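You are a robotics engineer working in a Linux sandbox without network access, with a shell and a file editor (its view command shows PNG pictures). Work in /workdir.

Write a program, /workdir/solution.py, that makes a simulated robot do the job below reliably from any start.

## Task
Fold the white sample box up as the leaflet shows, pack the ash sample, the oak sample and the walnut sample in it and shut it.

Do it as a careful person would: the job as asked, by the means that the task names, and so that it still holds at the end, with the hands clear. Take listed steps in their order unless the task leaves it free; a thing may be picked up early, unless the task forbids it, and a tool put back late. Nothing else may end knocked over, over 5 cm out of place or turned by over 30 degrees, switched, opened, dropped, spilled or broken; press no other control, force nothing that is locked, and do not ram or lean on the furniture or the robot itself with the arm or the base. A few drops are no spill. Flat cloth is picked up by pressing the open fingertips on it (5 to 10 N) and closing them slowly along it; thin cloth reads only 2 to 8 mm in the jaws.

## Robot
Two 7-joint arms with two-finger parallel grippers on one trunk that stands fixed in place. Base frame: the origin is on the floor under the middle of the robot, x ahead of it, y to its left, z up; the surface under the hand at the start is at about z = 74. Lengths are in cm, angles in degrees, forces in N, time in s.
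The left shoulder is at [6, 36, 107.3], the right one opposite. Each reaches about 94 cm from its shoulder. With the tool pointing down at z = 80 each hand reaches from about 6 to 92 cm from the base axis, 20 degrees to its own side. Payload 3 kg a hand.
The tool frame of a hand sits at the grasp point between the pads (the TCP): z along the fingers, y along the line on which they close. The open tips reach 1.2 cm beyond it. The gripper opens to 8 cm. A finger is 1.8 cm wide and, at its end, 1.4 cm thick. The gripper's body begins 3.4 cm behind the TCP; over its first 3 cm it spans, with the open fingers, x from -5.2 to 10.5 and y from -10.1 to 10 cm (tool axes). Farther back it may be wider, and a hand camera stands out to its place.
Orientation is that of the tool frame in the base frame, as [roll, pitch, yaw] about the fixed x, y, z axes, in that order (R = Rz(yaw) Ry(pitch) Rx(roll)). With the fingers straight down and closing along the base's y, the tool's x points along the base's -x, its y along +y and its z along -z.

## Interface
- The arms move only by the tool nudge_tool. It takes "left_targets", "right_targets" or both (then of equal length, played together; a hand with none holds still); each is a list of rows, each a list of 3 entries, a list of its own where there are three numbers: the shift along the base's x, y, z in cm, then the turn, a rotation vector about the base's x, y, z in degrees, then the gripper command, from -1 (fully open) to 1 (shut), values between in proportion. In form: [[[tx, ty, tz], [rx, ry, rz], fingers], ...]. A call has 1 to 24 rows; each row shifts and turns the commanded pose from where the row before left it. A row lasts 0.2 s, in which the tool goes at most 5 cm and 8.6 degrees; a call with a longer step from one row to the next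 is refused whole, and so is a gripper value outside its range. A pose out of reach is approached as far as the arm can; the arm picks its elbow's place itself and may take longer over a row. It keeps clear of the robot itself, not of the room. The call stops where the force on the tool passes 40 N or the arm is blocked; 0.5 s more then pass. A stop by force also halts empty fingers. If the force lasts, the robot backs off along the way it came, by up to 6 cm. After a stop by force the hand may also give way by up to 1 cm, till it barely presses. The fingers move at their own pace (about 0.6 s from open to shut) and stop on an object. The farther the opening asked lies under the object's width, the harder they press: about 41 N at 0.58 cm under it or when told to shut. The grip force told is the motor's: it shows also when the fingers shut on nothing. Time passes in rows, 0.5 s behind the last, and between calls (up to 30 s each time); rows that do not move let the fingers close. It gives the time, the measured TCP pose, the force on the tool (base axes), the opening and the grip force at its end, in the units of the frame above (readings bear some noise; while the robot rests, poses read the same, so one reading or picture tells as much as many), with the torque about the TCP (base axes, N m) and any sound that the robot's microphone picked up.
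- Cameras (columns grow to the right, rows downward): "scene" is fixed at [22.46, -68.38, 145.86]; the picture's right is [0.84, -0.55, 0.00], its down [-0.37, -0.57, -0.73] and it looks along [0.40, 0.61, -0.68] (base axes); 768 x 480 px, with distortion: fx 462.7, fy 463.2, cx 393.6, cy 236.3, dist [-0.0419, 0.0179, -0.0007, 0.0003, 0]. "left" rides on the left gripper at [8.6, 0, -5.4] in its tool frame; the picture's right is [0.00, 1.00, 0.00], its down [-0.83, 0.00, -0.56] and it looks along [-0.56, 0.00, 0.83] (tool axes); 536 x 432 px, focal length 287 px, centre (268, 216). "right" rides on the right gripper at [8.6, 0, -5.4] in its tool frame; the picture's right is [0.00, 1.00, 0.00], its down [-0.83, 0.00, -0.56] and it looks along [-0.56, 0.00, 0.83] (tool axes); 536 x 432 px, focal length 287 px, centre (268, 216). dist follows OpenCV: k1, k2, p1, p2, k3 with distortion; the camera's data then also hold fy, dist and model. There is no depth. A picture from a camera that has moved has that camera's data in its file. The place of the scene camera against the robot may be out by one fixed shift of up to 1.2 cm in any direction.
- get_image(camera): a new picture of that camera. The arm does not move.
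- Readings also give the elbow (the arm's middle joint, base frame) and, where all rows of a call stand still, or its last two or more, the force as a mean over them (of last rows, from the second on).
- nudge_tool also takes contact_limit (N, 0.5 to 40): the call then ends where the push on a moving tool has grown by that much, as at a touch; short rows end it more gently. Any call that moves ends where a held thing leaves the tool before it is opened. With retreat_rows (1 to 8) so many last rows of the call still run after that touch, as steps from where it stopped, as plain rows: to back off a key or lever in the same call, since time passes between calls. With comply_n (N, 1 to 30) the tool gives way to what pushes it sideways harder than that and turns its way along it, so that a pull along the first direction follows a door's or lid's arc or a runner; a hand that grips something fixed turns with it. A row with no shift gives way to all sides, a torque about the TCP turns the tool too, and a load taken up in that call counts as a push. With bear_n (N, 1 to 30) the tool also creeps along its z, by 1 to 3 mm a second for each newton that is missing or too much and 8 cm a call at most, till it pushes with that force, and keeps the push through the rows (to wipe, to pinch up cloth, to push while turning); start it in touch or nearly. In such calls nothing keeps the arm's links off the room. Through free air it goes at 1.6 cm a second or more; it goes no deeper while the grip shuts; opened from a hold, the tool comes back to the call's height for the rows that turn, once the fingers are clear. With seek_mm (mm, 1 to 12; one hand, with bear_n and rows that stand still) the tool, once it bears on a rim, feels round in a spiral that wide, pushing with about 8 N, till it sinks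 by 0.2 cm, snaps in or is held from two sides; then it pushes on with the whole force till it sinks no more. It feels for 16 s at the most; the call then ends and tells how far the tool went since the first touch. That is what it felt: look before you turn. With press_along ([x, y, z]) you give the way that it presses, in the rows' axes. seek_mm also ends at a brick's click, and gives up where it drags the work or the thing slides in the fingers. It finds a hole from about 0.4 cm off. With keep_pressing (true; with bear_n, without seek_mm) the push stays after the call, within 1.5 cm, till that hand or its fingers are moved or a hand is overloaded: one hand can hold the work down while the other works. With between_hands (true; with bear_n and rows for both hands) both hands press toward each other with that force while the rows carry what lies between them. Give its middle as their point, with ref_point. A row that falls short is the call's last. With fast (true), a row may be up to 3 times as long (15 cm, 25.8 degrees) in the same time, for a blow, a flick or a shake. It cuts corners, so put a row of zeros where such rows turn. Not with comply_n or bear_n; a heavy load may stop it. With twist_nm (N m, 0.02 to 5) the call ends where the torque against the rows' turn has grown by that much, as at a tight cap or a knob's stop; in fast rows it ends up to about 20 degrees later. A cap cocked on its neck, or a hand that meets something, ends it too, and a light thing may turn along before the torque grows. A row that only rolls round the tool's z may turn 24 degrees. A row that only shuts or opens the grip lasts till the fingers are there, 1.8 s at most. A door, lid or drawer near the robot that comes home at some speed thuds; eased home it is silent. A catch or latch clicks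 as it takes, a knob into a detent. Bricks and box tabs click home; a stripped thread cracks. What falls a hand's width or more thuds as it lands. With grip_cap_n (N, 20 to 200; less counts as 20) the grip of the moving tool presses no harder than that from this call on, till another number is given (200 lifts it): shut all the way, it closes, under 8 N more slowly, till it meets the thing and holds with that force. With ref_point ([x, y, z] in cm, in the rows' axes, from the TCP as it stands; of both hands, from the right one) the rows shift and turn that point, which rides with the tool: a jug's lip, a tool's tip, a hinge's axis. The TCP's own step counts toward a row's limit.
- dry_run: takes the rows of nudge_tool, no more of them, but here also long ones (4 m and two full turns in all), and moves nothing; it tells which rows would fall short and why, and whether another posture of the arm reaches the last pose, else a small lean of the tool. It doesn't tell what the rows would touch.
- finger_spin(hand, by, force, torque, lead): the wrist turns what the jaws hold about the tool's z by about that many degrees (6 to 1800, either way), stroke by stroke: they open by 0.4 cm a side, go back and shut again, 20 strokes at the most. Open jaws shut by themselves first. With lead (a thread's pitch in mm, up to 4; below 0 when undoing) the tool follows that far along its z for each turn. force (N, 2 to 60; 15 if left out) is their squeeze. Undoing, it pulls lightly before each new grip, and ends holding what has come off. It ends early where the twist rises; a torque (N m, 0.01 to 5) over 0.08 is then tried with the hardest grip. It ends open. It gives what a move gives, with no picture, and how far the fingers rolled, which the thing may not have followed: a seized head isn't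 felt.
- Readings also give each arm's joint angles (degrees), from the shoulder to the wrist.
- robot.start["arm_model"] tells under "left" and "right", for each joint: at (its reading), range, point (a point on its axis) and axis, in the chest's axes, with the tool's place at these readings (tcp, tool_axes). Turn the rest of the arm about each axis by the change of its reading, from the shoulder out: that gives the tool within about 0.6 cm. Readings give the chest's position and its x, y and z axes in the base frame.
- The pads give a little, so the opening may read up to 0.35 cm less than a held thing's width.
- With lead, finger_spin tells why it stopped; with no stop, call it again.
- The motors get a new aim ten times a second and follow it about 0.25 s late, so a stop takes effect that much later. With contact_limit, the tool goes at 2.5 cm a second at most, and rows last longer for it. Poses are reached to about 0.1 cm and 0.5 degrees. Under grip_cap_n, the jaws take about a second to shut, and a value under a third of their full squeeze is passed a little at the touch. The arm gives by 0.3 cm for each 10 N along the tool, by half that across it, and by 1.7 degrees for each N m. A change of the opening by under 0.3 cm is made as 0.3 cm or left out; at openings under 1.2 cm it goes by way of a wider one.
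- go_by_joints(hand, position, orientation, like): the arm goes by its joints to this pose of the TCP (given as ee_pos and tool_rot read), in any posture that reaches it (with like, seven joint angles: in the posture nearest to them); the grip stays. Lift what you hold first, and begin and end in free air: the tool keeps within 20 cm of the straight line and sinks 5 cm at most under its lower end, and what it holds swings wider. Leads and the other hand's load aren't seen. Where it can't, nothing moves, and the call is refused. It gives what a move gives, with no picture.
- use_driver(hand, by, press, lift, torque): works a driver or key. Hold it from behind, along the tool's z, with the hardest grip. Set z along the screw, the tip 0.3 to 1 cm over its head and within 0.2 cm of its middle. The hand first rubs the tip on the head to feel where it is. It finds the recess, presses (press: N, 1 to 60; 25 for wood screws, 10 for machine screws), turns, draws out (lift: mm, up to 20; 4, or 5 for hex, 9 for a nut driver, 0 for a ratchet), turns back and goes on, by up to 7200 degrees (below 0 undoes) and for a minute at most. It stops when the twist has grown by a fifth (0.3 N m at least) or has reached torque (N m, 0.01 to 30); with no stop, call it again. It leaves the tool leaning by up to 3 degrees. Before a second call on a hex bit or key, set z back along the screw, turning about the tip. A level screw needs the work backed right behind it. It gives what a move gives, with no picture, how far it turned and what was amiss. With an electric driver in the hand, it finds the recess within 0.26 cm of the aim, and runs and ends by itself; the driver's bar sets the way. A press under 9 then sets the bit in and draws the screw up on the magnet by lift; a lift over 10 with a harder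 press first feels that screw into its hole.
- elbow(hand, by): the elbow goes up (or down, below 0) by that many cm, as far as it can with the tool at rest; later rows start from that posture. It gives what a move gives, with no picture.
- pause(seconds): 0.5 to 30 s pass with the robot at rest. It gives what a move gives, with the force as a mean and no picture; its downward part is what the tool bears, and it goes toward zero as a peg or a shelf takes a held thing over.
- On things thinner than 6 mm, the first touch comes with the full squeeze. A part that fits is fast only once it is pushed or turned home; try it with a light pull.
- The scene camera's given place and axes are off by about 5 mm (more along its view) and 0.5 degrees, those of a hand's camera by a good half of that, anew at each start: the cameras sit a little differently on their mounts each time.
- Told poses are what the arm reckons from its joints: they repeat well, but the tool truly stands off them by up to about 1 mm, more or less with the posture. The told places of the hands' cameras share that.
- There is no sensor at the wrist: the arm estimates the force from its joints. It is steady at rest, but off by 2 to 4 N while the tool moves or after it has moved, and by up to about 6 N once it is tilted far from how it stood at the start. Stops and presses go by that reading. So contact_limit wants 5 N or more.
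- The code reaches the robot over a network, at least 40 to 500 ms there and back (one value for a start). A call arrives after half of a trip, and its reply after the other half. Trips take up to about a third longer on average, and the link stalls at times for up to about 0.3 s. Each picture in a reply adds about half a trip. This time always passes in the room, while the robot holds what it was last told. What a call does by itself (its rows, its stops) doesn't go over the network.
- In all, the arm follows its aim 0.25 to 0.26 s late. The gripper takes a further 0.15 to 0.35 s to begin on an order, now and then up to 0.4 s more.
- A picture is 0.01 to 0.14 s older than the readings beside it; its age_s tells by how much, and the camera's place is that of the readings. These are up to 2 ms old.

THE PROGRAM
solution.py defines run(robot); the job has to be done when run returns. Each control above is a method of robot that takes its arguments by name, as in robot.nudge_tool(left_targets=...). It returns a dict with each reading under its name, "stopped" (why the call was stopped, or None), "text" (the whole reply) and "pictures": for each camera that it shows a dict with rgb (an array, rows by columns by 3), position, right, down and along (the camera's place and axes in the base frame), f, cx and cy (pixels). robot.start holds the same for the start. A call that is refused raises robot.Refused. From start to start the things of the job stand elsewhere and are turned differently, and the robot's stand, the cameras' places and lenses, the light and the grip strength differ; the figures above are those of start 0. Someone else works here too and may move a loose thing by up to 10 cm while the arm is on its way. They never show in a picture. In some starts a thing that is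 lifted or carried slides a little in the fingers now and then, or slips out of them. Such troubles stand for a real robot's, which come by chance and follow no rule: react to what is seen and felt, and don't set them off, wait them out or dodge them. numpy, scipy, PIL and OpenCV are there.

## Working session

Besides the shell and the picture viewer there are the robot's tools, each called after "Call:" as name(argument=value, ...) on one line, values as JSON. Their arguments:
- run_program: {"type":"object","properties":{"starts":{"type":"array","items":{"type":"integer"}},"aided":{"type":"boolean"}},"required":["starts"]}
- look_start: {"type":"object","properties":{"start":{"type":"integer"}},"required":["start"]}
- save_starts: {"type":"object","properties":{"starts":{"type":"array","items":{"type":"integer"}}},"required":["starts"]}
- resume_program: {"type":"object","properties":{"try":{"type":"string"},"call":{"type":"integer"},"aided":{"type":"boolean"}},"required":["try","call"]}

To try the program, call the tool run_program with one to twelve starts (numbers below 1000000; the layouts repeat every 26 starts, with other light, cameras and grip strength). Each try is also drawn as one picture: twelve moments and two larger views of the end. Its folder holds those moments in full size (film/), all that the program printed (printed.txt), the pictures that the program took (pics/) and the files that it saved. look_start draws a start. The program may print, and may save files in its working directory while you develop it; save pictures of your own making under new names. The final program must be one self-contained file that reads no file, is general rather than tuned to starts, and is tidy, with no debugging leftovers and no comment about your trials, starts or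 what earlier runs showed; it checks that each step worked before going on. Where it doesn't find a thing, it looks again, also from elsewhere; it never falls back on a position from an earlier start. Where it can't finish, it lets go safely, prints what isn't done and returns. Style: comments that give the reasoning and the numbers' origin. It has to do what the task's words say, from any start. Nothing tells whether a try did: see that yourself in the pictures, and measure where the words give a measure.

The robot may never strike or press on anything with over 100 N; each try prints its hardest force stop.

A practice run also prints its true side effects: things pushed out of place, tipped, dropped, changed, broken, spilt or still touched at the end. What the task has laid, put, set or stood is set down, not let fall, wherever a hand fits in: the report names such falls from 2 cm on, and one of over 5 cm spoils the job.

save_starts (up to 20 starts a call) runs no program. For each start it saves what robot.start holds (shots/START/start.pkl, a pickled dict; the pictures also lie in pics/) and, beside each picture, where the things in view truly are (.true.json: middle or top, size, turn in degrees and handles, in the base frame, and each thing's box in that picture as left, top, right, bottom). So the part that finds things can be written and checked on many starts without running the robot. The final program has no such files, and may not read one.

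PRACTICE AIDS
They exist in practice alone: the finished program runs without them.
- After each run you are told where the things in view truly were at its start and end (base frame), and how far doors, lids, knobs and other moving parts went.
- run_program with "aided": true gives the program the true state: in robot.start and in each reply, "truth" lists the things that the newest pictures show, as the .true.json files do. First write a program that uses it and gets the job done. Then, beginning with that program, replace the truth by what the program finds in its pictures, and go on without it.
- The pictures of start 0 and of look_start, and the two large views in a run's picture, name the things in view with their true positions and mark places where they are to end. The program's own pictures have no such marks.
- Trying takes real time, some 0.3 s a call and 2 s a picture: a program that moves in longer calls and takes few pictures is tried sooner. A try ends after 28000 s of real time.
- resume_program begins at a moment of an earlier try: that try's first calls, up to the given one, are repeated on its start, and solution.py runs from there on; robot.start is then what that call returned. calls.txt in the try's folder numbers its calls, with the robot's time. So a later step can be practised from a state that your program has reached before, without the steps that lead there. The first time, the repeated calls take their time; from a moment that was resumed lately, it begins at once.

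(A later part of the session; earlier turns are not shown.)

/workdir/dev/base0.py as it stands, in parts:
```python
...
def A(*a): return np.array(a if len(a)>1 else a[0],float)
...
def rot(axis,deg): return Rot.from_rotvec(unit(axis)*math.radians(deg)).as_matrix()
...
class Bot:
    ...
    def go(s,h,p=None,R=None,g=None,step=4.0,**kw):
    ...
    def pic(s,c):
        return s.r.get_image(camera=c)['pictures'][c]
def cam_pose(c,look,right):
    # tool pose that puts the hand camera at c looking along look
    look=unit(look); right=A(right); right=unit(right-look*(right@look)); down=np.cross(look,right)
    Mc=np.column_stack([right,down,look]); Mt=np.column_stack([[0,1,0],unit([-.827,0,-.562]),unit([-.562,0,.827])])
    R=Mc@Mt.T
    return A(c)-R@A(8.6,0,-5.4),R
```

Call:
run_program(starts=[4], aided=true)

```text
start 4: the program ran to its end; ended at 13 s after 14 calls; force stops 0; side effects: none; picture: runs/003_start4/film.png
truly, at the start (base frame, cm): white sample box middle [62.4, -9.8, 74.1], turned 150.0 degrees; ash sample middle [54.0, 33.5, 74.8], turned -160.0 degrees; white sample box inside top [62.3, -9.9, 74.3], turned 150.0 degrees; oak sample middle [59.6, 21.6, 74.8], turned -139.0 degrees; walnut sample middle [81.2, 23.9, 74.8], turned 8.0 degrees; white sample box left side middle [72.5, -15.5, 74.1], turned to 0.0 degrees (shut 90.0, open 0.0); white sample box front wall middle [67.9, -0.1, 74.1], turned to -0.0 degrees (shut 90.0, open 0.0); white sample box back wall middle [56.9, -19.5, 74.1], turned to -0.0 degrees (shut 90.0, open 0.0); white sample box right side middle [52.3, -4.0, 74.1], turned to 0.0 degrees (shut 90.0, open 0.0); white sample box wall top middle [69.3, 2.3, 74.1], turned to -0.0 degrees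 (shut 90.0, open 0.0); white sample box left front ear middle [78.0, -5.8, 74.1], turned to -0.0 degrees (shut 90.0, open 0.0); white sample box left back ear middle [67.0, -25.2, 74.1], turned to 0.0 degrees (shut 90.0, open 0.0); white sample box inner wall middle [70.6, 4.7, 74.1], turned to -0.0 degrees (shut 90.0, open 0.0); white sample box right front ear middle [57.9, 5.7, 74.1], turned to -0.0 degrees (shut 90.0, open 0.0); white sample box right back ear middle [46.8, -13.7, 74.1], turned to 0.0 degrees (shut 90.0, open 0.0); leaflet middle [96.2, -8.0, 87.3], turned -79.0 degrees
truly, at the end (base frame, cm): white sample box middle [62.4, -9.8, 74.1], turned 150.0 degrees; ash sample middle [54.0, 33.5, 74.8], turned -160.0 degrees; white sample box inside top [62.3, -9.9, 74.3], turned 150.0 degrees; oak sample middle [59.6, 21.6, 74.8], turned -139.0 degrees; walnut sample middle [81.2, 23.9, 74.8], turned 8.0 degrees; leaflet middle [96.2, -8.0, 87.3], turned -79.0 degrees; white sample box left side middle [72.5, -15.5, 74.1], turned to 0.0 degrees (shut 90.0, open 0.0); white sample box left back ear middle [67.0, -25.2, 74.1], turned to 0.0 degrees (shut 90.0, open 0.0); white sample box left front ear middle [78.0, -5.8, 74.1], turned to -0.0 degrees (shut 90.0, open 0.0); white sample box left lid wing middle [60.7, -34.2, 74.1], turned to 0.0 degrees (shut 90.0, open 0.0); white sample box back wall middle [56.9, -19.5, 74.1], turned to -0.0 degrees (shut 90.0, open 0.0); white sample box front wall middle [67.9, -0.1, 74.1], turned to -0.0 degrees (shut 90.0, open 0.0); white sample box wall top middle [69.3, 2.3, 74.1], turned to -0.0 degrees (shut 90.0, open 0.0); white sample box inner wall middle [70.6, 4.7, 74.1], turned to -0.0 degrees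 (shut 90.0, open 0.0); white sample box lid middle [51.6, -28.7, 74.1], turned to -0.0 degrees (shut 90.0, open 0.0); white sample box right front ear middle [57.9, 5.7, 74.1], turned to -0.0 degrees (shut 90.0, open 0.0)
truly, parts that move: white sample box left side turns from 90 (shut) to 0 (open) degrees: 0 at the start, 0 to 0 on the way, 0 at the end; white sample box front wall turns from 90 (shut) to 0 (open) degrees: -0 at the start, -0 to -0 on the way, -0 at the end; white sample box back wall turns from 90 (shut) to 0 (open) degrees: -0 at the start, -0 to -0 on the way, -0 at the end; white sample box right side turns from 90 (shut) to 0 (open) degrees: 0 at the start, 0 to 0 on the way, 0 at the end; white sample box wall top turns from 90 (shut) to 0 (open) degrees: -0 at the start, -0 to -0 on the way, -0 at the end; white sample box left front ear turns from 90 (shut) to 0 (open) degrees: -0 at the start, -0 to -0 on the way, -0 at the end; white sample box left back ear turns from 90 (shut) to 0 (open) degrees: 0 at the start, 0 to 0 on the way, 0 at the end; white sample box inner wall turns from 90 (shut) to 0 (open) degrees: -0 at the start, -0 to -0 on the way, -0 at the end
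position: [-0.01, 0.01, 107.3]
chest axes: [[1.0, 0.0, 0.0001], [0.0, 1.0, -0.0001], [-0.0001, 0.0001, 1.0]] []
[85.66677975  2.17714973 94.01769996] t: 9.3
left_ee_pos: [54.75, 31.95, 106.6]
left_tool_rot: [-180.0, 0.0, -180.0]
left_wrist_force: [0.3, 0.2, -0.6]
left_wrist_torque: [0.02, 0.1, 0.01]
left_gripper_width: 7.99
left_grasp_force: 0.0
left_joint angles: [0.5, -9.5, 4.1, 130.2, 0.8, 59.3, 4.1]
left_elbow: [8.89, 35.4, 139.8]
right_ee_pos: [82.3, -3.15, 94.46]
right_tool_rot: [179.9, 22.9, -168.9]
right_wrist_force: [3.2, 1.8, 0.5]
right_wrist_torque: [-0.01, 0.29, -0.1]
right_gripper_width: 7.99
right_grasp_force: 0.1
right_joint angles: [24.2, 49.7, -0.5, 69.0, -7.1, 39.2, 17.5]
right_elbow: [32.91, -24.0, 121.51]
right joints allow a turn about the tool's z of: [120.0, -240.0]
chest position: [0.0, -0.0, 107.3]
chest axes: [[1.0, 0.0, 0.0], [0.0, 1.0, 0.0], [0.0, 0.0, 1.0]] []
[87.9564877  -9.60237647 94.01769996] t: 10.8
left_ee_pos: [54.74, 31.96, 106.6]
left_tool_rot: [-180.0, 0.0, -180.0]
left_wrist_force: [0.6, 0.3, -0.3]
left_wrist_torque: [0.02, 0.11, -0.01]
left_gripper_width: 7.99
left_grasp_force: 0.0
left_joint angles: [0.5, -9.6, 4.1, 130.3, 0.8, 59.3, 4.1]
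left_elbow: [8.89, 35.4, 139.8]
right_ee_pos: [84.61, -14.93, 94.51]
right_tool_rot: [179.8, 22.9, -168.9]
right_wrist_force: [0.4, 2.6, 0.0]
right_wrist_torque: [-0.03, -0.1, -0.16]
right_gripper_width: 7.99
right_grasp_force: 0.1
right_joint angles: [13.9, 45.5, 1.7, 76.5, -4.2, 35.2, 6.6]
right_elbow: [33.38, -29.0, 123.47]
right joints allow a turn about the tool's z of: [130.0, -240.0]
chest position: [0.0, 0.02, 107.3]
chest axes: [[1.0, 0.0, 0.0], [0.0, 1.0, -0.0001], [0.0, 0.0001, 1.0]] []
[ 90.24619564 -21.38190267  94.01769996] t: 13.0
left_ee_pos: [54.75, 31.92, 106.61]
left_tool_rot: [-180.0, 0.0, -180.0]
left_wrist_force: [0.6, 0.5, -0.2]
left_wrist_torque: [0.03, 0.09, -0.05]
left_gripper_width: 7.99
left_grasp_force: 0.0
left_joint angles: [0.5, -9.5, 4.2, 130.2, 0.8, 59.3, 4.2]
left_elbow: [8.89, 35.4, 139.8]
right_ee_pos: [86.83, -26.5, 94.5]
right_tool_rot: [179.9, 22.8, -168.9]
right_wrist_force: [2.1, -1.1, 0.1]
right_wrist_torque: [0.21, 0.11, -0.01]
right_gripper_width: 7.99
right_grasp_force: 0.0
right_joint angles: [3.6, 45.6, 3.9, 76.4, -1.2, 35.2, -4.5]
right_elbow: [34.31, -33.69, 123.51]
right joints allow a turn about the tool's z of: [140.0, -230.0]
chest position: [0.0, -0.0, 107.3]
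chest axes: [[1.0, 0.0, 0.0], [0.0, 1.0, 0.0], [0.0, 0.0, 1.0]] []
```

```bash
cd /workdir; ls runs/003_start4 runs/003_start4/pics; cat runs/003_start4/calls.txt | cut -c1-200; grep -E "^\[|right_ee|STOP|short|clear" runs/003_start4/printed.txt | cut -c1-200; python3 -c "
import cv2,glob,numpy as np
f=sorted(glob.glob('runs/003_start4/pics/*right.png'))
print(f)
ims=[cv2.rotate(cv2.imread(x),cv2.ROTATE_180) for x in f[-6:]]
cv2.imwrite('v/a.png',np.vstack([np.hstack(ims[:3]),np.hstack(ims[3:])]))
"
```

```text
runs/003_start4:
calls.txt
film
film.png
pics
printed.txt
solution.py

runs/003_start4/pics:
000_left.json
000_left.png
000_right.json
000_right.png
000_scene.json
000_scene.png
002_right.json
002_right.png
004_right.json
004_right.png
007_right.json
007_right.png
009_right.json
009_right.png
011_right.json
011_right.png
014_right.json
014_right.png
016_right.json
016_right.png
1 1.7 s nudge_tool
2 1.8 s get_image
3 3.4 s nudge_tool
4 3.5 s get_image
5 5.0 s nudge_tool
6 5.1 s get_image
7 6.5 s nudge_tool
8 6.6 s get_image
9 9.3 s nudge_tool
10 9.4 s get_image
11 10.8 s nudge_tool
12 10.8 s get_image
13 13.0 s nudge_tool
14 13.1 s get_image
[-0.98162718 -0.190809    0.        ]
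[ 81.31484948 -10.89338016 101.96892321] t: 1.7
right_ee_pos: [81.3, -10.89, 101.97]
[ 89.93294153   3.00640758 100.73426121] t: 3.4
right_ee_pos: [86.54, -2.39, 101.14]
right hand out of reach, approached as far as the arm can: row 4 (row 4: the arm is stretched; short by 3.0 cm and 0.0 degrees)
[ 92.22264947  -8.77311863 100.73426121] t: 5.0
right_ee_pos: [88.87, -14.16, 101.16]
[ 94.51235742 -20.55264483 100.73426121] t: 6.5
right_ee_pos: [91.11, -25.84, 101.21]
[85.66677975  2.17714973 94.01769996] t: 9.3
right_ee_pos: [82.3, -3.15, 94.46]
[87.9564877  -9.60237647 94.01769996] t: 10.8
right_ee_pos: [84.61, -14.93, 94.51]
[ 90.24619564 -21.38190267  94.01769996] t: 13.0
right_ee_pos: [86.83, -26.5, 94.5]
['runs/003_start4/pics/000_right.png', 'runs/003_start4/pics/002_right.png', 'runs/003_start4/pics/004_right.png', 'runs/003_start4/pics/007_right.png', 'runs/003_start4/pics/009_right.png', 'runs/003_start4/pics/011_right.png', 'runs/003_start4/pics/014_right.png', 'runs/003_start4/pics/016_right.png']
```

View /workdir/v/a.png

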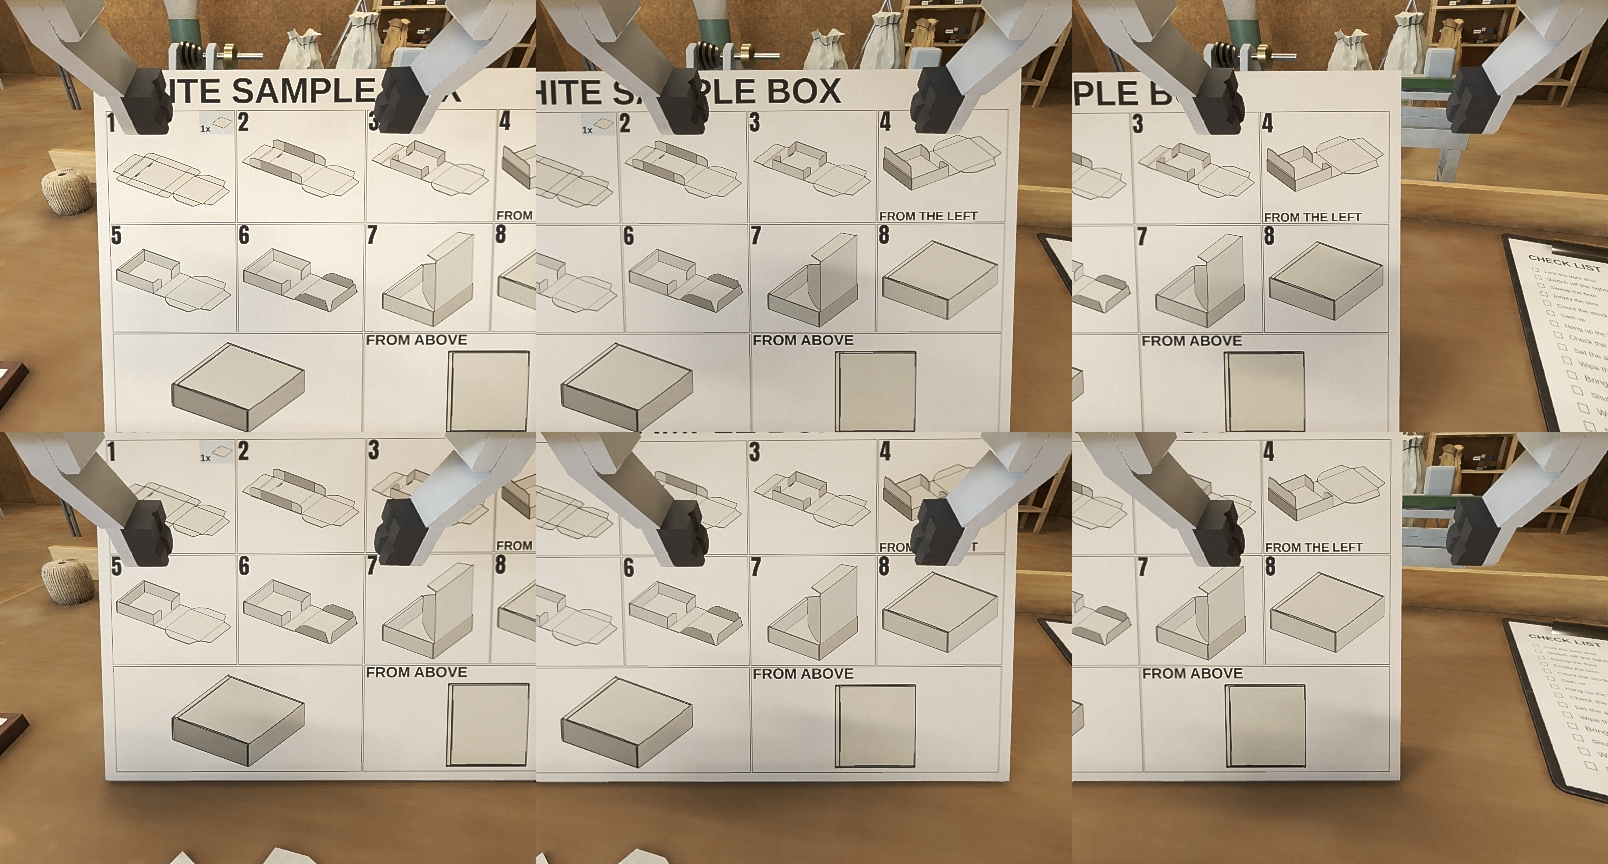

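```bash
cd /workdir; python3 -c "
import cv2,glob,numpy as np
L=lambda n: cv2.rotate(cv2.imread(f'runs/003_start4/pics/{n:03d}_right.png'),cv2.ROTATE_180)
a=L(4)[110:335,105:365]; b=L(9)[110:335,20:330]
a=cv2.resize(a,None,fx=3,fy=3,interpolation=cv2.INTER_LANCZOS4)
b=L(7)[110:335,210:470]
b=cv2.resize(b,None,fx=3,fy=3,interpolation=cv2.INTER_LANCZOS4)
cv2.imwrite('v/a.png',np.hstack([a,b]))
"
```

```text
(no output)
```

View /workdir/v/a.png

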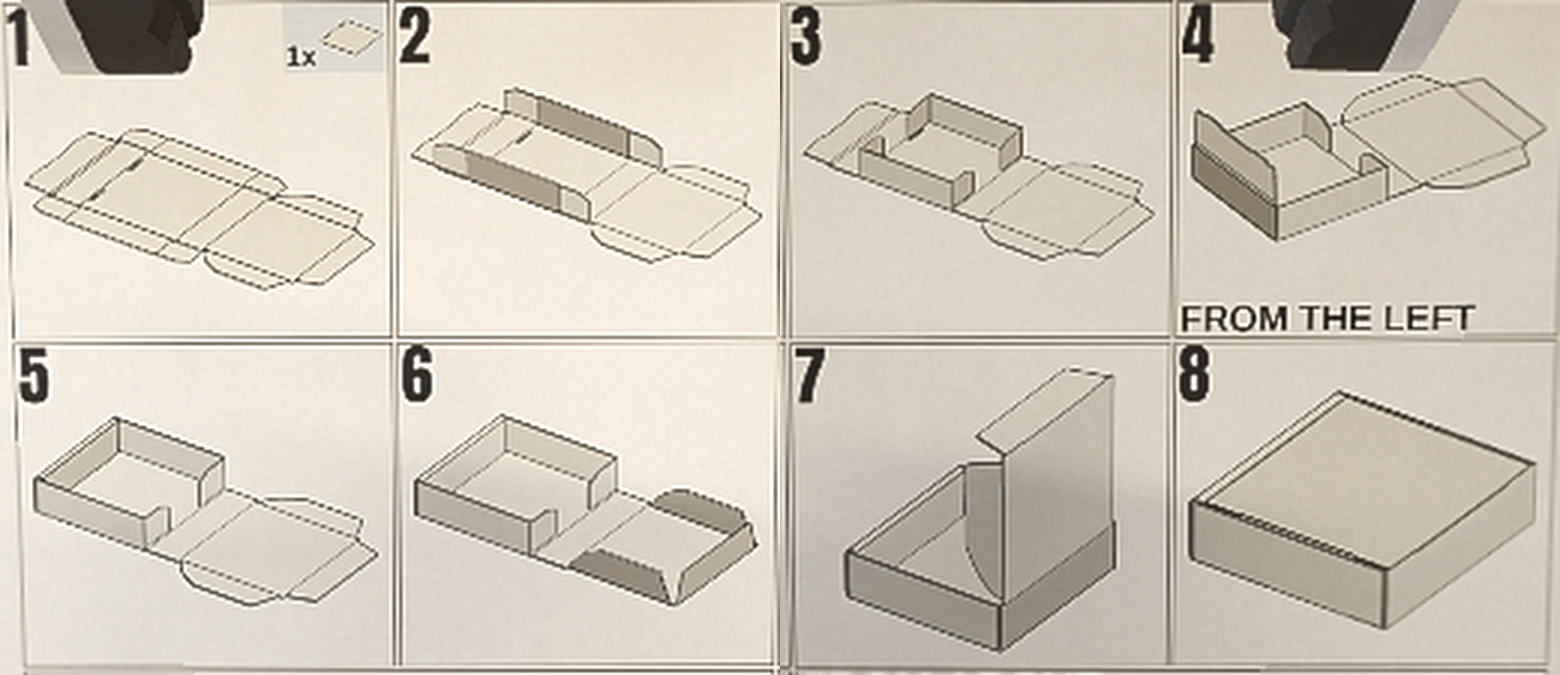

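```bash
cd /workdir; cat > dev/geo.py <<'EOF'
import pickle,cv2,numpy as np,json,collections
acc=collections.defaultdict(list)
def load(s):
    T={}
    for c in ['scene','left','right']:
        for t in json.load(open(f'shots/{s}/pics/000_{c}.true.json'))['things']: T[t['name']]=t
    return T
for s in range(26):
    T=load(s)
    b=T['white sample box']; c=np.array(b['centre']); th=np.radians(b['yaw']-180)
    R=np.array([[np.cos(th),-np.sin(th),0],[np.sin(th),np.cos(th),0],[0,0,1]])
    for n,t in T.items():
        if 'pivot' in t:
            acc[n].append(np.r_[(np.array(t['pivot'])-c)@R,np.array(t['axis'])@R,(np.array(t['centre'])-c)@R,((np.array(t['handles'][0])-c)@R if 'handles' in t else [0,0,0])])
        if n=='leaflet': print(s,'leaflet',t['centre'],t['yaw'],((np.array(t['centre'])-c)@R).round(1),round((t['yaw']-b['yaw'])%360))
        if 'sample' not in n and n!='leaflet': print(s,n)
np.set_printoptions(suppress=True,linewidth=200)
for n,v in sorted(acc.items()): print(n[17:].ljust(16),len(v),np.mean(v,0).round(2))
EOF
python3 dev/geo.py
cat > dev/t1.py <<'EOF'
def run(robot):
    b=Bot(robot)
    T={t['name']:t for t in robot.start['truth']}
    bx=T['white sample box']; c=A(bx['centre']); B=rot([0,0,1],bx['yaw']-180)
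    print(list(robot.start.keys()))
    for y,x,d in ((8,0,28),(-8,0,28),(-24,0,28),(-24,-6,18),(-10,-6,18),(12,-6,18)):
        p,R=cam_pose(c+B@A(x-3,y,d),[0,0,-1],B@A(0,1,0))
        r=b.go('right',p,R)
        b.pic('right')
    pickle.dump(robot.start['truth'],open('truth.pkl','wb'))
EOF
cat dev/base0.py dev/t1.py > solution.py
```

```text
4 leaflet [96.2, -8.0, 87.3] -79.0 [28.4 18.5 13.2] 131
back wall        26 [ -0.01  -8.66   0.    -1.     0.     0.    -0.01 -11.11   0.     0.     0.     0.  ]
front wall       24 [-0.01  8.66  0.    1.    0.    0.   -0.01 11.13  0.    0.    0.    0.  ]
inner wall       16 [-0.02 14.25  0.    1.    0.    0.   -0.01 16.67  0.   -0.02 18.28  0.  ]
left back ear    24 [ 11.65  -8.32   0.    -1.     0.     0.    11.58 -11.08   0.    10.6  -13.17   0.  ]
left front ear   5 [11.64  8.34  0.    1.    0.    0.   11.57 11.24  0.   10.58 13.54  0.  ]
left lid wing    12 [  8.66 -21.75   0.    -0.    -1.     0.    10.55 -22.06   0.    11.96 -23.19   0.  ]
left side        20 [ 9.14  0.    0.   -0.   -1.    0.   11.63  0.01  0.    0.    0.    0.  ]
lid              24 [ -0.02 -13.55   0.    -1.     0.     0.    -0.02 -21.73   0.     0.     0.     0.  ]
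lid flap         9 [ -0.01 -29.85   0.    -1.     0.     0.    -0.02 -31.88   0.    -0.01 -33.16   0.  ]
right back ear   26 [-11.67  -8.31   0.    -1.     0.     0.   -11.6  -11.06   0.   -11.18 -13.17   0.  ]
right front ear  24 [-11.69   8.32   0.     1.     0.     0.   -11.61  11.26   0.   -11.19  13.53   0.  ]
right lid wing   25 [ -8.71 -21.73   0.     0.     1.     0.   -10.61 -22.04   0.   -12.01 -23.16   0.  ]
right side       26 [ -9.16   0.01   0.     0.     1.     0.   -11.63   0.     0.     0.     0.     0.  ]
wall top         20 [-0.   13.57  0.    1.    0.    0.   -0.   13.93  0.    0.    0.    0.  ]
```

Call:
run_program(starts=[6], aided=true)

```text
start 6: the program ran to its end; ended at 12 s after 12 calls; force stops 0; side effects: none; picture: runs/004_start6/film.png
truly, at the start (base frame, cm): white sample box middle [62.7, -19.0, 74.1], turned -180.0 degrees; ash sample middle [53.1, 11.3, 74.8], turned 50.0 degrees; white sample box inside top [62.7, -19.2, 74.3], turned -180.0 degrees; oak sample middle [63.4, 10.4, 74.8], turned -90.0 degrees; walnut sample middle [82.8, 11.3, 74.8], turned -127.0 degrees; white sample box inner wall middle [62.6, -2.3, 74.1], turned to -0.0 degrees (shut 90.0, open 0.0); white sample box right back ear middle [51.2, -30.1, 74.1], turned to 0.0 degrees (shut 90.0, open 0.0); white sample box right side middle [51.1, -19.1, 74.1], turned to 0.0 degrees (shut 90.0, open 0.0); white sample box wall top middle [62.6, -5.1, 74.1], turned to -0.0 degrees (shut 90.0, open 0.0); white sample box back wall middle [62.8, -30.1, 74.1], turned to -0.0 degrees (shut 90.0, open 0.0); white sample box front wall middle [62.6, -7.9, 74.1], turned to -0.0 degrees (shut 90.0, open 0.0); white sample box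 right front ear middle [51.0, -7.8, 74.1], turned to -0.0 degrees (shut 90.0, open 0.0); white sample box right lid wing middle [52.2, -41.1, 74.1], turned to 0.0 degrees (shut 90.0, open 0.0); white sample box lid middle [62.8, -40.7, 74.1], turned to 0.0 degrees (shut 90.0, open 0.0); white sample box left back ear middle [74.3, -30.0, 74.1], turned to 0.0 degrees (shut 90.0, open 0.0); white sample box left side middle [74.3, -18.9, 74.1], turned to 0.0 degrees (shut 90.0, open 0.0)
truly, at the end (base frame, cm): white sample box middle [62.7, -19.0, 74.1], turned -180.0 degrees; ash sample middle [53.1, 11.3, 74.8], turned 50.0 degrees; white sample box inside top [62.7, -19.2, 74.3], turned -180.0 degrees; oak sample middle [63.4, 10.4, 74.8], turned -90.0 degrees; walnut sample middle [82.8, 11.3, 74.8], turned -127.0 degrees; white sample box front wall middle [62.6, -7.9, 74.1], turned to -0.0 degrees (shut 90.0, open 0.0); white sample box wall top middle [62.6, -5.1, 74.1], turned to -0.0 degrees (shut 90.0, open 0.0); white sample box inner wall middle [62.6, -2.3, 74.1], turned to -0.0 degrees (shut 90.0, open 0.0); white sample box right front ear middle [51.0, -7.8, 74.1], turned to -0.0 degrees (shut 90.0, open 0.0); white sample box right side middle [51.1, -19.1, 74.1], turned to 0.0 degrees (shut 90.0, open 0.0); white sample box left front ear middle [74.2, -7.7, 74.1], turned to -0.0 degrees (shut 90.0, open 0.0); white sample box left side middle [74.3, -18.9, 74.1], turned to 0.0 degrees (shut 90.0, open 0.0); white sample box back wall middle [62.8, -30.1, 74.1], turned to -0.0 degrees (shut 90.0, open 0.0); white sample box right back ear middle [51.2, -30.1, 74.1], turned to 0.0 degrees (shut 90.0, open 0.0); white sample box left back ear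 middle [74.3, -30.0, 74.1], turned to 0.0 degrees (shut 90.0, open 0.0); white sample box lid middle [62.8, -40.7, 74.1], turned to 0.0 degrees (shut 90.0, open 0.0)
truly, parts that move: white sample box inner wall turns from 90 (shut) to 0 (open) degrees: -0 at the start, -0 to -0 on the way, -0 at the end; white sample box right back ear turns from 90 (shut) to 0 (open) degrees: 0 at the start, 0 to 0 on the way, 0 at the end; white sample box right side turns from 90 (shut) to 0 (open) degrees: 0 at the start, 0 to 0 on the way, 0 at the end; white sample box wall top turns from 90 (shut) to 0 (open) degrees: -0 at the start, -0 to -0 on the way, -0 at the end; white sample box back wall turns from 90 (shut) to 0 (open) degrees: -0 at the start, -0 to -0 on the way, -0 at the end; white sample box front wall turns from 90 (shut) to 0 (open) degrees: -0 at the start, -0 to -0 on the way, -0 at the end; white sample box right front ear turns from 90 (shut) to 0 (open) degrees: -0 at the start, -0 to -0 on the way, -0 at the end; white sample box right lid wing turns from 90 (shut) to 0 (open) degrees: 0 at the start, 0 to 0 on the way, 0 at the end
['stopped', 'text', 't', 'left_ee_pos', 'left_tool_rot', 'left_wrist_force', 'left_wrist_torque', 'left_gripper_width', 'left_grasp_force', 'left_joint angles', 'left_elbow', 'right_ee_pos', 'right_tool_rot', 'right_wrist_force', 'right_wrist_torque', 'right_gripper_width', 'right_grasp_force', 'right_joint angles', 'right_elbow', 'chest position', 'chest axes', 'truth', 'pictures', 'arm_model']
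```

```bash
cd /workdir; ls runs/004_start6 runs/004_start6/pics | tr '\n' ' '; cat > dev/rect.py <<'EOF'
import cv2,json,numpy as np,glob,sys
def loadpic(f):
    d=json.load(open(f.replace('.png','.json'))); d['rgb']=cv2.imread(f)[...,::-1].copy()
    for k in ('position','right','down','along'): d[k]=np.array(d[k])
    return d
def proj(p,X):
    d=X-p['position']; z=d@p['along']; x=d@p['right']/z; y=d@p['down']/z
    if 'dist' in p:
        k1,k2,p1,p2,k3=p['dist']; r=x*x+y*y; k=1+r*(k1+r*(k2+r*k3))
        x,y=x*k+2*p1*x*y+p2*(r+2*x*x),y*k+p1*(r+2*y*y)+2*p2*x*y
    return np.stack([p['cx']+p['f']*x,p['cy']+p.get('fy',p['f'])*y],-1)
def rect(p,c,th,xr,yr,k,z=74.3):
    xs=np.arange(xr[0],xr[1],1/k); ys=np.arange(yr[0],yr[1],1/k)
    Y,X=np.meshgrid(ys,xs)
    co,si=np.cos(th),np.sin(th)
    P=np.stack([c[0]+co*X-si*Y,c[1]+si*X+co*Y,X*0+z],-1)
    uv=proj(p,P).astype(np.float32)
    return cv2.remap(p['rgb'][...,::-1],uv[...,0],uv[...,1],cv2.INTER_CUBIC)
if __name__=='__main__':
    f=sorted(glob.glob('runs/004_start6/pics/*right.png'))[1:]
    k=26
    out=np.hstack([rect(loadpic(f[i]),(62.7,-19.0),np.radians(0.3),(-16,16),yr,k) for i,yr in ((2,(-36,-16)),(1,(-16,0)),(0,(0,22)))])
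    for y in range(-35,22,5):
        cv2.line(out,((y+36)*k,0),((y+36)*k,12),(0,0,255)); cv2.putText(out,str(y),((y+36)*k,24),0,.5,(0,0,255))
    for x in range(-15,16,5):
        cv2.line(out,(0,(x+16)*k),(12,(x+16)*k),(0,0,255)); cv2.putText(out,str(x),(14,(x+16)*k),0,.5,(0,0,255))
    cv2.imwrite('v/a.png',out)
EOF
python3 dev/rect.py
```

```text
runs/004_start6: calls.txt film film.png pics printed.txt solution.py truth.pkl  runs/004_start6/pics: 000_left.json 000_left.png 000_right.json 000_right.png 000_scene.json 000_scene.png 002_right.json 002_right.png 004_right.json 004_right.png 007_right.json 007_right.png 009_right.json 009_right.png 011_right.json 011_right.png 014_right.json 014_right.png 
```

View /workdir/v/a.png

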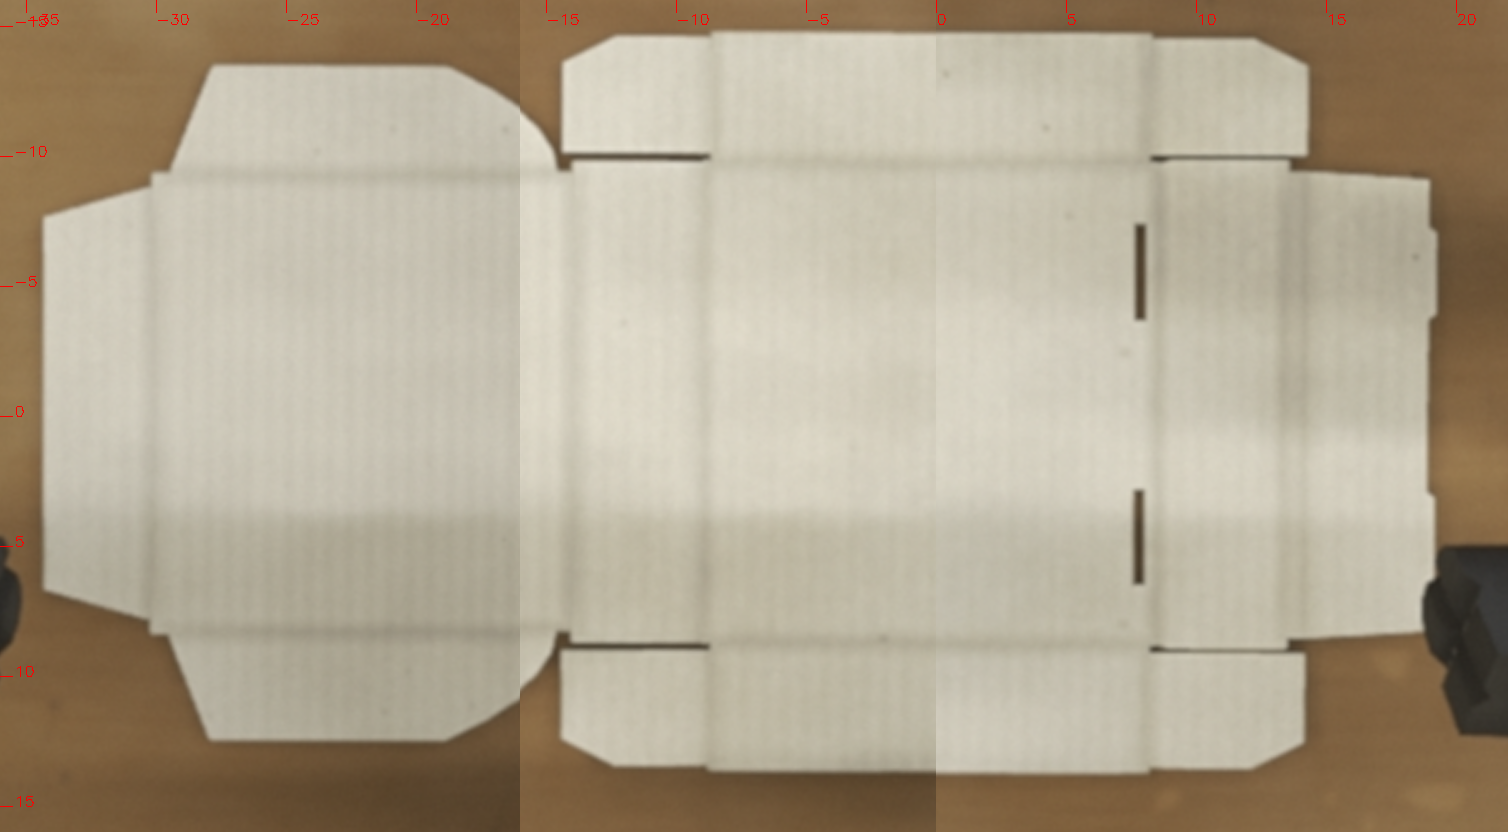

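```bash
cd /workdir; cat > dev/base1.py <<'EOF'
import numpy as np, cv2, math, time, pickle
from scipy.spatial.transform import Rotation as Rot
np.set_printoptions(suppress=True,linewidth=200,precision=2)
def A(*a): return np.array(a if len(a)>1 else a[0],float)
def unit(v): v=np.asarray(v,float); return v/np.linalg.norm(v)
def rot(axis,deg): return Rot.from_rotvec(unit(axis)*math.radians(deg)).as_matrix()
X,Y,Z=np.eye(3)
def frame(z,y):
    z=unit(z); y=np.asarray(y,float); y=unit(y-z*(y@z)); return np.column_stack([np.cross(y,z),y,z])
DOWN=frame(-Z,Y)
def sind(a): return math.sin(math.radians(a))
def cosd(a): return math.cos(math.radians(a))
SH={'left side':'LS','right side':'RS','left front ear':'LFE','right front ear':'RFE','left back ear':'LBE','right back ear':'RBE','front wall':'FW','wall top':'WT','inner wall':'IW','back wall':'BW','lid':'LID','left lid wing':'LW','right lid wing':'RW','lid flap':'FL'}
class Bot:
    def __init__(s,robot):
        s.r=robot; s.last=robot.start
        s.p={};s.R={};s.g={}; s.T={}
        for h in ('left','right'):
            s.sync(h); s.g[h]=float(np.clip(1-robot.start[h+'_gripper_width']/4.0,-1,1))
            if s.g[h]>0.97: s.g[h]=1.0
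        s.upd(robot.start)
    def upd(s,r):
        got={}
        for t in r.get('truth',[]) or []:
            n=t['name'].replace('white sample box','').strip() or 'box'
            got[SH.get(n,n)]=t
        s.T.update(got)
        if 'box' in got:
            s.c=A(got['box']['centre']); s.c[2]=74.0; s.B=rot(Z,got['box']['yaw']-180)
        return got
    def W(s,*p): return s.c+s.B@A(*p)
    def meas(s,h):
        return A(s.last[h+'_ee_pos']),Rot.from_euler('xyz',s.last[h+'_tool_rot'],degrees=True).as_matrix()
    def F(s,h): return A(s.last[h+'_wrist_force'])
    def sync(s,h): s.p[h],s.R[h]=s.meas(h)
    def rows(s,h,way,step,turn):
        p0,R0,g0=s.p[h],s.R[h],s.g[h]; out=[]
        for w in way:
            p,R,g=(list(w)+[None,None])[:3]
            p=p0 if p is None else A(p); R=R0 if R is None else R; g=g0 if g is None else g
            d=p-p0; rv=Rot.from_matrix(R@R0.T).as_rotvec(degrees=True)
            n=max(1,int(math.ceil(max(np.linalg.norm(d)/step,np.linalg.norm(rv)/turn)-1e-9)))
            out+=[[list(map(float,d/n)),list(map(float,rv/n)),float(g)]]*n
            p0,R0,g0=p,R,g
        return out,(p0,R0,g0)
    def path(s,h,way,step=4.0,turn=8.0,**kw):
        rows,end=s.rows(h,way,step,turn)
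        bad=False
        for i in range(0,len(rows),24):
            s.last=s.r.nudge_tool(**{h+'_targets':rows[i:i+24]},**kw)
            ex=s.extra()
            if ex: print('   !',ex[:260])
            if s.last['stopped']: break
            if 'short by' in ex or 'keeps clear' in ex: bad=True
        s.p[h],s.R[h],s.g[h]=end
        if s.last['stopped'] or bad or 'bear_n' in kw or 'comply_n' in kw: s.sync(h)
        return s.last
    def extra(s):
        return ' | '.join(l for l in s.last['text'].split('\n') if l.strip() and not l.startswith(('t:','left_','right_','chest')) and 'joints allow' not in l)
    def go(s,h,p=None,R=None,g=None,**kw): return s.path(h,[(p,R,g)],**kw)
    def pic(s,c):
        r=s.r.get_image(camera=c); s.got=s.upd(r); return r['pictures'][c]
    def state(s,msg='',cams=('scene',)):
        got={}
        for c in cams: s.pic(c); got.update(s.got)
        o=msg+' t=%.0f'%s.last['t']
        if 'box' in got: o+=' box %s %.0f/%.0f'%(got['box']['centre'],got['box']['yaw'],got['box']['tilt'])
        print(o,' '.join('%s=%.0f'%(k,got[k]['now']) for k in SH.values() if k in got and (abs(got[k]['now'])>0.5)),'| unseen',[k for k in SH.values() if k not in got])
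    def info(s,h,msg=''):
        p,R=s.meas(h); print('  ',msg,h[0],'at',(p-s.c)@s.B,'err',(p-s.p[h])@s.B,'F',s.F(h)@s.B,'w',s.last[h+'_gripper_width'])
def cam_pose(c,look,right):
    look=unit(look); right=A(right); right=unit(right-look*(right@look)); down=np.cross(look,right)
    Mc=np.column_stack([right,down,look]); Mt=np.column_stack([[0,1,0],unit([-.827,0,-.562]),unit([-.562,0,.827])])
    R=Mc@Mt.T
    return A(c)-R@A(8.6,0,-5.4),R
EOF
cat > dev/t1.py <<'EOF'
def run(robot):
    b=Bot(robot)
    # left hand's fingers photographed by the right camera
    b.go('left',A(58,8,92),DOWN)
    p,R=cam_pose(A(58,-10,93),[0,1,0],[-1,0,0])
    b.go('right',p,R); b.pic('right')
    b.go('left',A(58,8,92),rot(Z,-90)@DOWN); b.pic('right')
    b.go('left',g=1); b.go('left'); b.pic('right')
    b.go('left',A(58,8,92),rot(X,-70)@DOWN,g=0.3); b.go('left'); b.pic('right')
    b.go('left',A(58,20,100),DOWN); b.state()
EOF
cat dev/base1.py dev/t1.py > solution.py
```

```text
(no output)
```

Call:
run_program(starts=[6], aided=true)

```text
start 6: the program ran to its end; ended at 15 s after 13 calls; force stops 1, the hardest at 48 N; side effects: none; picture: runs/005_start6/film.png
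truly, at the start (base frame, cm): white sample box middle [62.7, -19.0, 74.1], turned -180.0 degrees; ash sample middle [53.1, 11.3, 74.8], turned 50.0 degrees; white sample box inside top [62.7, -19.2, 74.3], turned -180.0 degrees; oak sample middle [63.4, 10.4, 74.8], turned -90.0 degrees; walnut sample middle [82.8, 11.3, 74.8], turned -127.0 degrees; white sample box inner wall middle [62.6, -2.3, 74.1], turned to -0.0 degrees (shut 90.0, open 0.0); white sample box right back ear middle [51.2, -30.1, 74.1], turned to 0.0 degrees (shut 90.0, open 0.0); white sample box right side middle [51.1, -19.1, 74.1], turned to 0.0 degrees (shut 90.0, open 0.0); white sample box wall top middle [62.6, -5.1, 74.1], turned to -0.0 degrees (shut 90.0, open 0.0); white sample box back wall middle [62.8, -30.1, 74.1], turned to -0.0 degrees (shut 90.0, open 0.0); white sample box front wall middle [62.6, -7.9, 74.1], turned to -0.0 degrees (shut 90.0, open 0.0); white sample box right front ear middle [51.0, -7.8, 74.1], turned to -0.0 degrees (shut 90.0, open 0.0); white sample box right lid wing middle [52.2, -41.1, 74.1], turned to 0.0 degrees (shut 90.0, open 0.0); white sample box lid middle [62.8, -40.7, 74.1], turned to 0.0 degrees (shut 90.0, open 0.0); white sample box left back ear middle [74.3, -30.0, 74.1], turned to 0.0 degrees (shut 90.0, open 0.0); white sample box left side middle [74.3, -18.9, 74.1], turned to 0.0 degrees (shut 90.0, open 0.0)
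truly, at the end (base frame, cm): white sample box middle [62.7, -19.0, 74.1], turned -180.0 degrees; ash sample middle [53.1, 11.3, 74.8], turned 50.0 degrees; white sample box inside top [62.7, -19.2, 74.3], turned -180.0 degrees; oak sample middle [63.4, 10.4, 74.8], turned -90.0 degrees; walnut sample middle [82.8, 11.3, 74.8], turned -127.0 degrees; white sample box inner wall middle [62.6, -2.3, 74.1], turned to -0.0 degrees (shut 90.0, open 0.0); white sample box wall top middle [62.6, -5.1, 74.1], turned to -0.0 degrees (shut 90.0, open 0.0); white sample box right front ear middle [51.0, -7.8, 74.1], turned to -0.0 degrees (shut 90.0, open 0.0); white sample box front wall middle [62.6, -7.9, 74.1], turned to -0.0 degrees (shut 90.0, open 0.0); white sample box left front ear middle [74.2, -7.7, 74.1], turned to -0.0 degrees (shut 90.0, open 0.0); white sample box right side middle [51.1, -19.1, 74.1], turned to 0.0 degrees (shut 90.0, open 0.0); white sample box left side middle [74.3, -18.9, 74.1], turned to 0.0 degrees (shut 90.0, open 0.0); white sample box right back ear middle [51.2, -30.1, 74.1], turned to 0.0 degrees (shut 90.0, open 0.0); white sample box back wall middle [62.8, -30.1, 74.1], turned to -0.0 degrees (shut 90.0, open 0.0); white sample box left back ear middle [74.3, -30.0, 74.1], turned to 0.0 degrees (shut 90.0, open 0.0)
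truly, parts that move: white sample box inner wall turns from 90 (shut) to 0 (open) degrees: -0 at the start, -0 to -0 on the way, -0 at the end; white sample box right back ear turns from 90 (shut) to 0 (open) degrees: 0 at the start, 0 to 0 on the way, 0 at the end; white sample box right side turns from 90 (shut) to 0 (open) degrees: 0 at the start, 0 to 0 on the way, 0 at the end; white sample box wall top turns from 90 (shut) to 0 (open) degrees: -0 at the start, -0 to -0 on the way, -0 at the end; white sample box back wall turns from 90 (shut) to 0 (open) degrees: -0 at the start, -0 to -0 on the way, -0 at the end; white sample box front wall turns from 90 (shut) to 0 (open) degrees: -0 at the start, -0 to -0 on the way, -0 at the end; white sample box right front ear turns from 90 (shut) to 0 (open) degrees: -0 at the start, -0 to -0 on the way, -0 at the end; white sample box right lid wing turns from 90 (shut) to 0 (open) degrees: 0 at the start, 0 to 0 on the way, 0 at the end
   ! stops so far: 1, the hardest at 48 N | stopped in row 7 (left hand): the force on the tool passed its limit at 48 N (the readings are from after the stop) (hand on the other arm); the commanded pose is now the measured one
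   ! stops so far: 1, the hardest at 48 N
   ! stops so far: 1, the hardest at 48 N
   ! stops so far: 1, the hardest at 48 N
   ! stops so far: 1, the hardest at 48 N
   ! stops so far: 1, the hardest at 48 N
 t=15 box [62.7, -19.0, 74.1] -180/0  | unseen ['LID', 'LW', 'RW', 'FL']
```

```bash
cd /workdir; cat > dev/mont.py <<'EOF'
import cv2,glob,sys,numpy as np,os
# usage: mont.py run cam cols scale [crop l t r b] [sel i,j,..]
run=sorted(glob.glob('runs/*'))[-1] if sys.argv[1]=='-' else glob.glob('runs/'+sys.argv[1]+'*')[0]
cam,cols,sc=sys.argv[2],int(sys.argv[3]),float(sys.argv[4])
a=sys.argv[5:]
f=sorted(glob.glob(f'{run}/pics/*{cam}.png' if cam!='all' else f'{run}/pics/*.png'))
crop=None
if 'crop' in a: i=a.index('crop'); crop=list(map(int,a[i+1:i+5]))
if 'sel' in a:
    q=a[a.index('sel')+1]
    f=f[slice(*[int(x) if x else None for x in q.split(':')])] if ':' in q else [f[int(i)] for i in q.split(',')]
ims=[]
for x in f:
    im=cv2.imread(x)
    if crop: im=im[crop[1]:crop[3],crop[0]:crop[2]]
    im=cv2.resize(im,None,fx=sc,fy=sc,interpolation=cv2.INTER_CUBIC if sc>1 else cv2.INTER_AREA)
    cv2.putText(im,os.path.basename(x)[:-4],(3,14),0,.5,(0,0,255),1); ims.append(im)
H=max(i.shape[0] for i in ims);W=max(i.shape[1] for i in ims)
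ims=[cv2.copyMakeBorder(i,0,H-i.shape[0],0,W-i.shape[1],0) for i in ims]
while len(ims)%cols: ims.append(ims[0]*0)
cv2.imwrite('v/a.png',np.vstack([np.hstack(ims[i:i+cols]) for i in range(0,len(ims),cols)]))
print(run,len(f))
EOF
python3 dev/mont.py - right 2 1.4 sel 1:
```

```text
runs/005_start6 4
```

View /workdir/v/a.png

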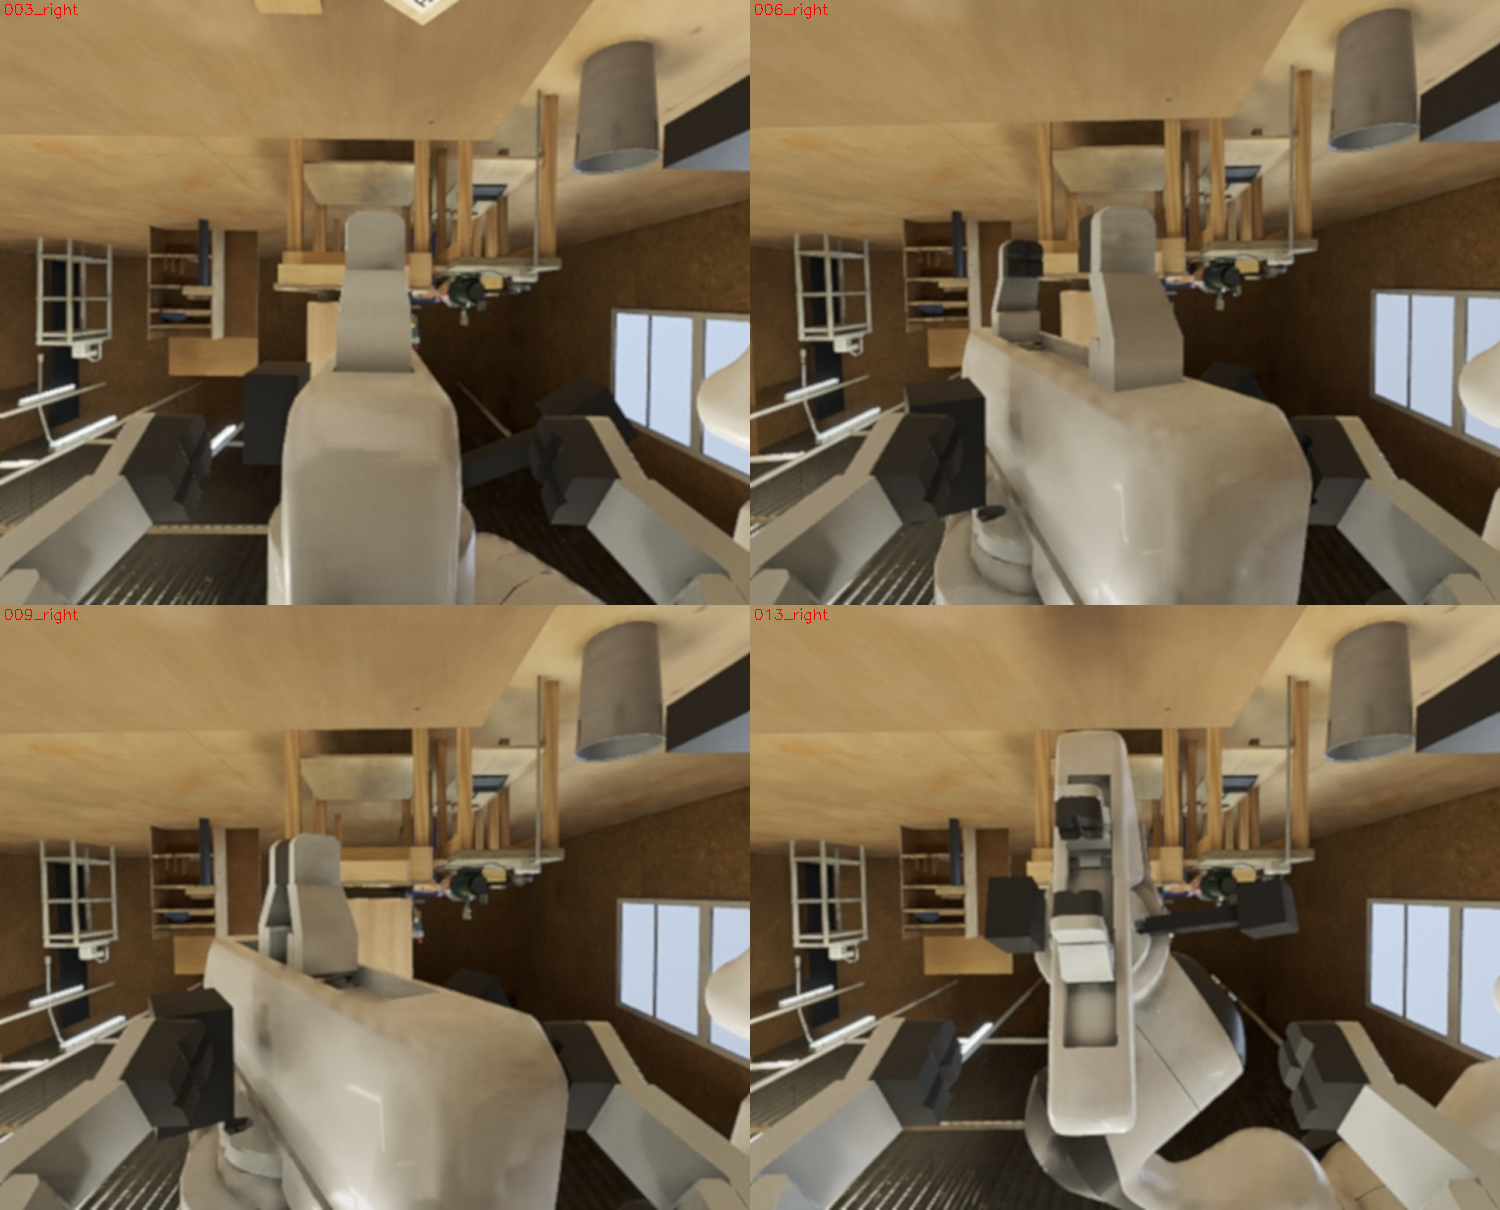

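```bash
cd /workdir; sed -i "s/and 'joints allow' not in l)/and 'joints allow' not in l and not (l.startswith('stops so far') and '|' not in l))/" dev/base1.py
cat > dev/t1.py <<'EOF'
def run(robot):
    b=Bot(robot); B=b.B
    RL=B@rot(X,-25)@frame(-Z,X)
    b.go('right',b.W(10.8,-8,15),B@rot(Y,3)@frame(-Z,-X))
    b.go('left',b.W(0,12,15),RL,g=1)
    b.go('left',b.W(0,6,3))
    b.go('left',b.W(0,6,0.5),contact_limit=8,step=0.3); b.info('left','touch')
    b.go('left',bear_n=15,keep_pressing=True,press_along=[0,0,-1]); b.info('left','press')
    b.go('right',b.W(10.8,-4,3))
    b.go('right',b.W(10.8,-4,0.5),contact_limit=5,step=0.2); b.info('right','touch')
    b.go('right',b.p['right']+0.15*Z); b.info('right','up')
    b.go('right',b.p['right']-B@X*1.5,contact_limit=6,step=0.1); b.info('right','edge')
    b.state('edge')
    for i in range(4):
        b.go('right',b.p['right']+0.5*Z,bear_n=8,press_along=list(-B@X),step=0.15); b.info('right','lift')
        b.state('lift',('scene','left'))
EOF
cat dev/base1.py dev/t1.py > solution.py
```

```text
(no output)
```

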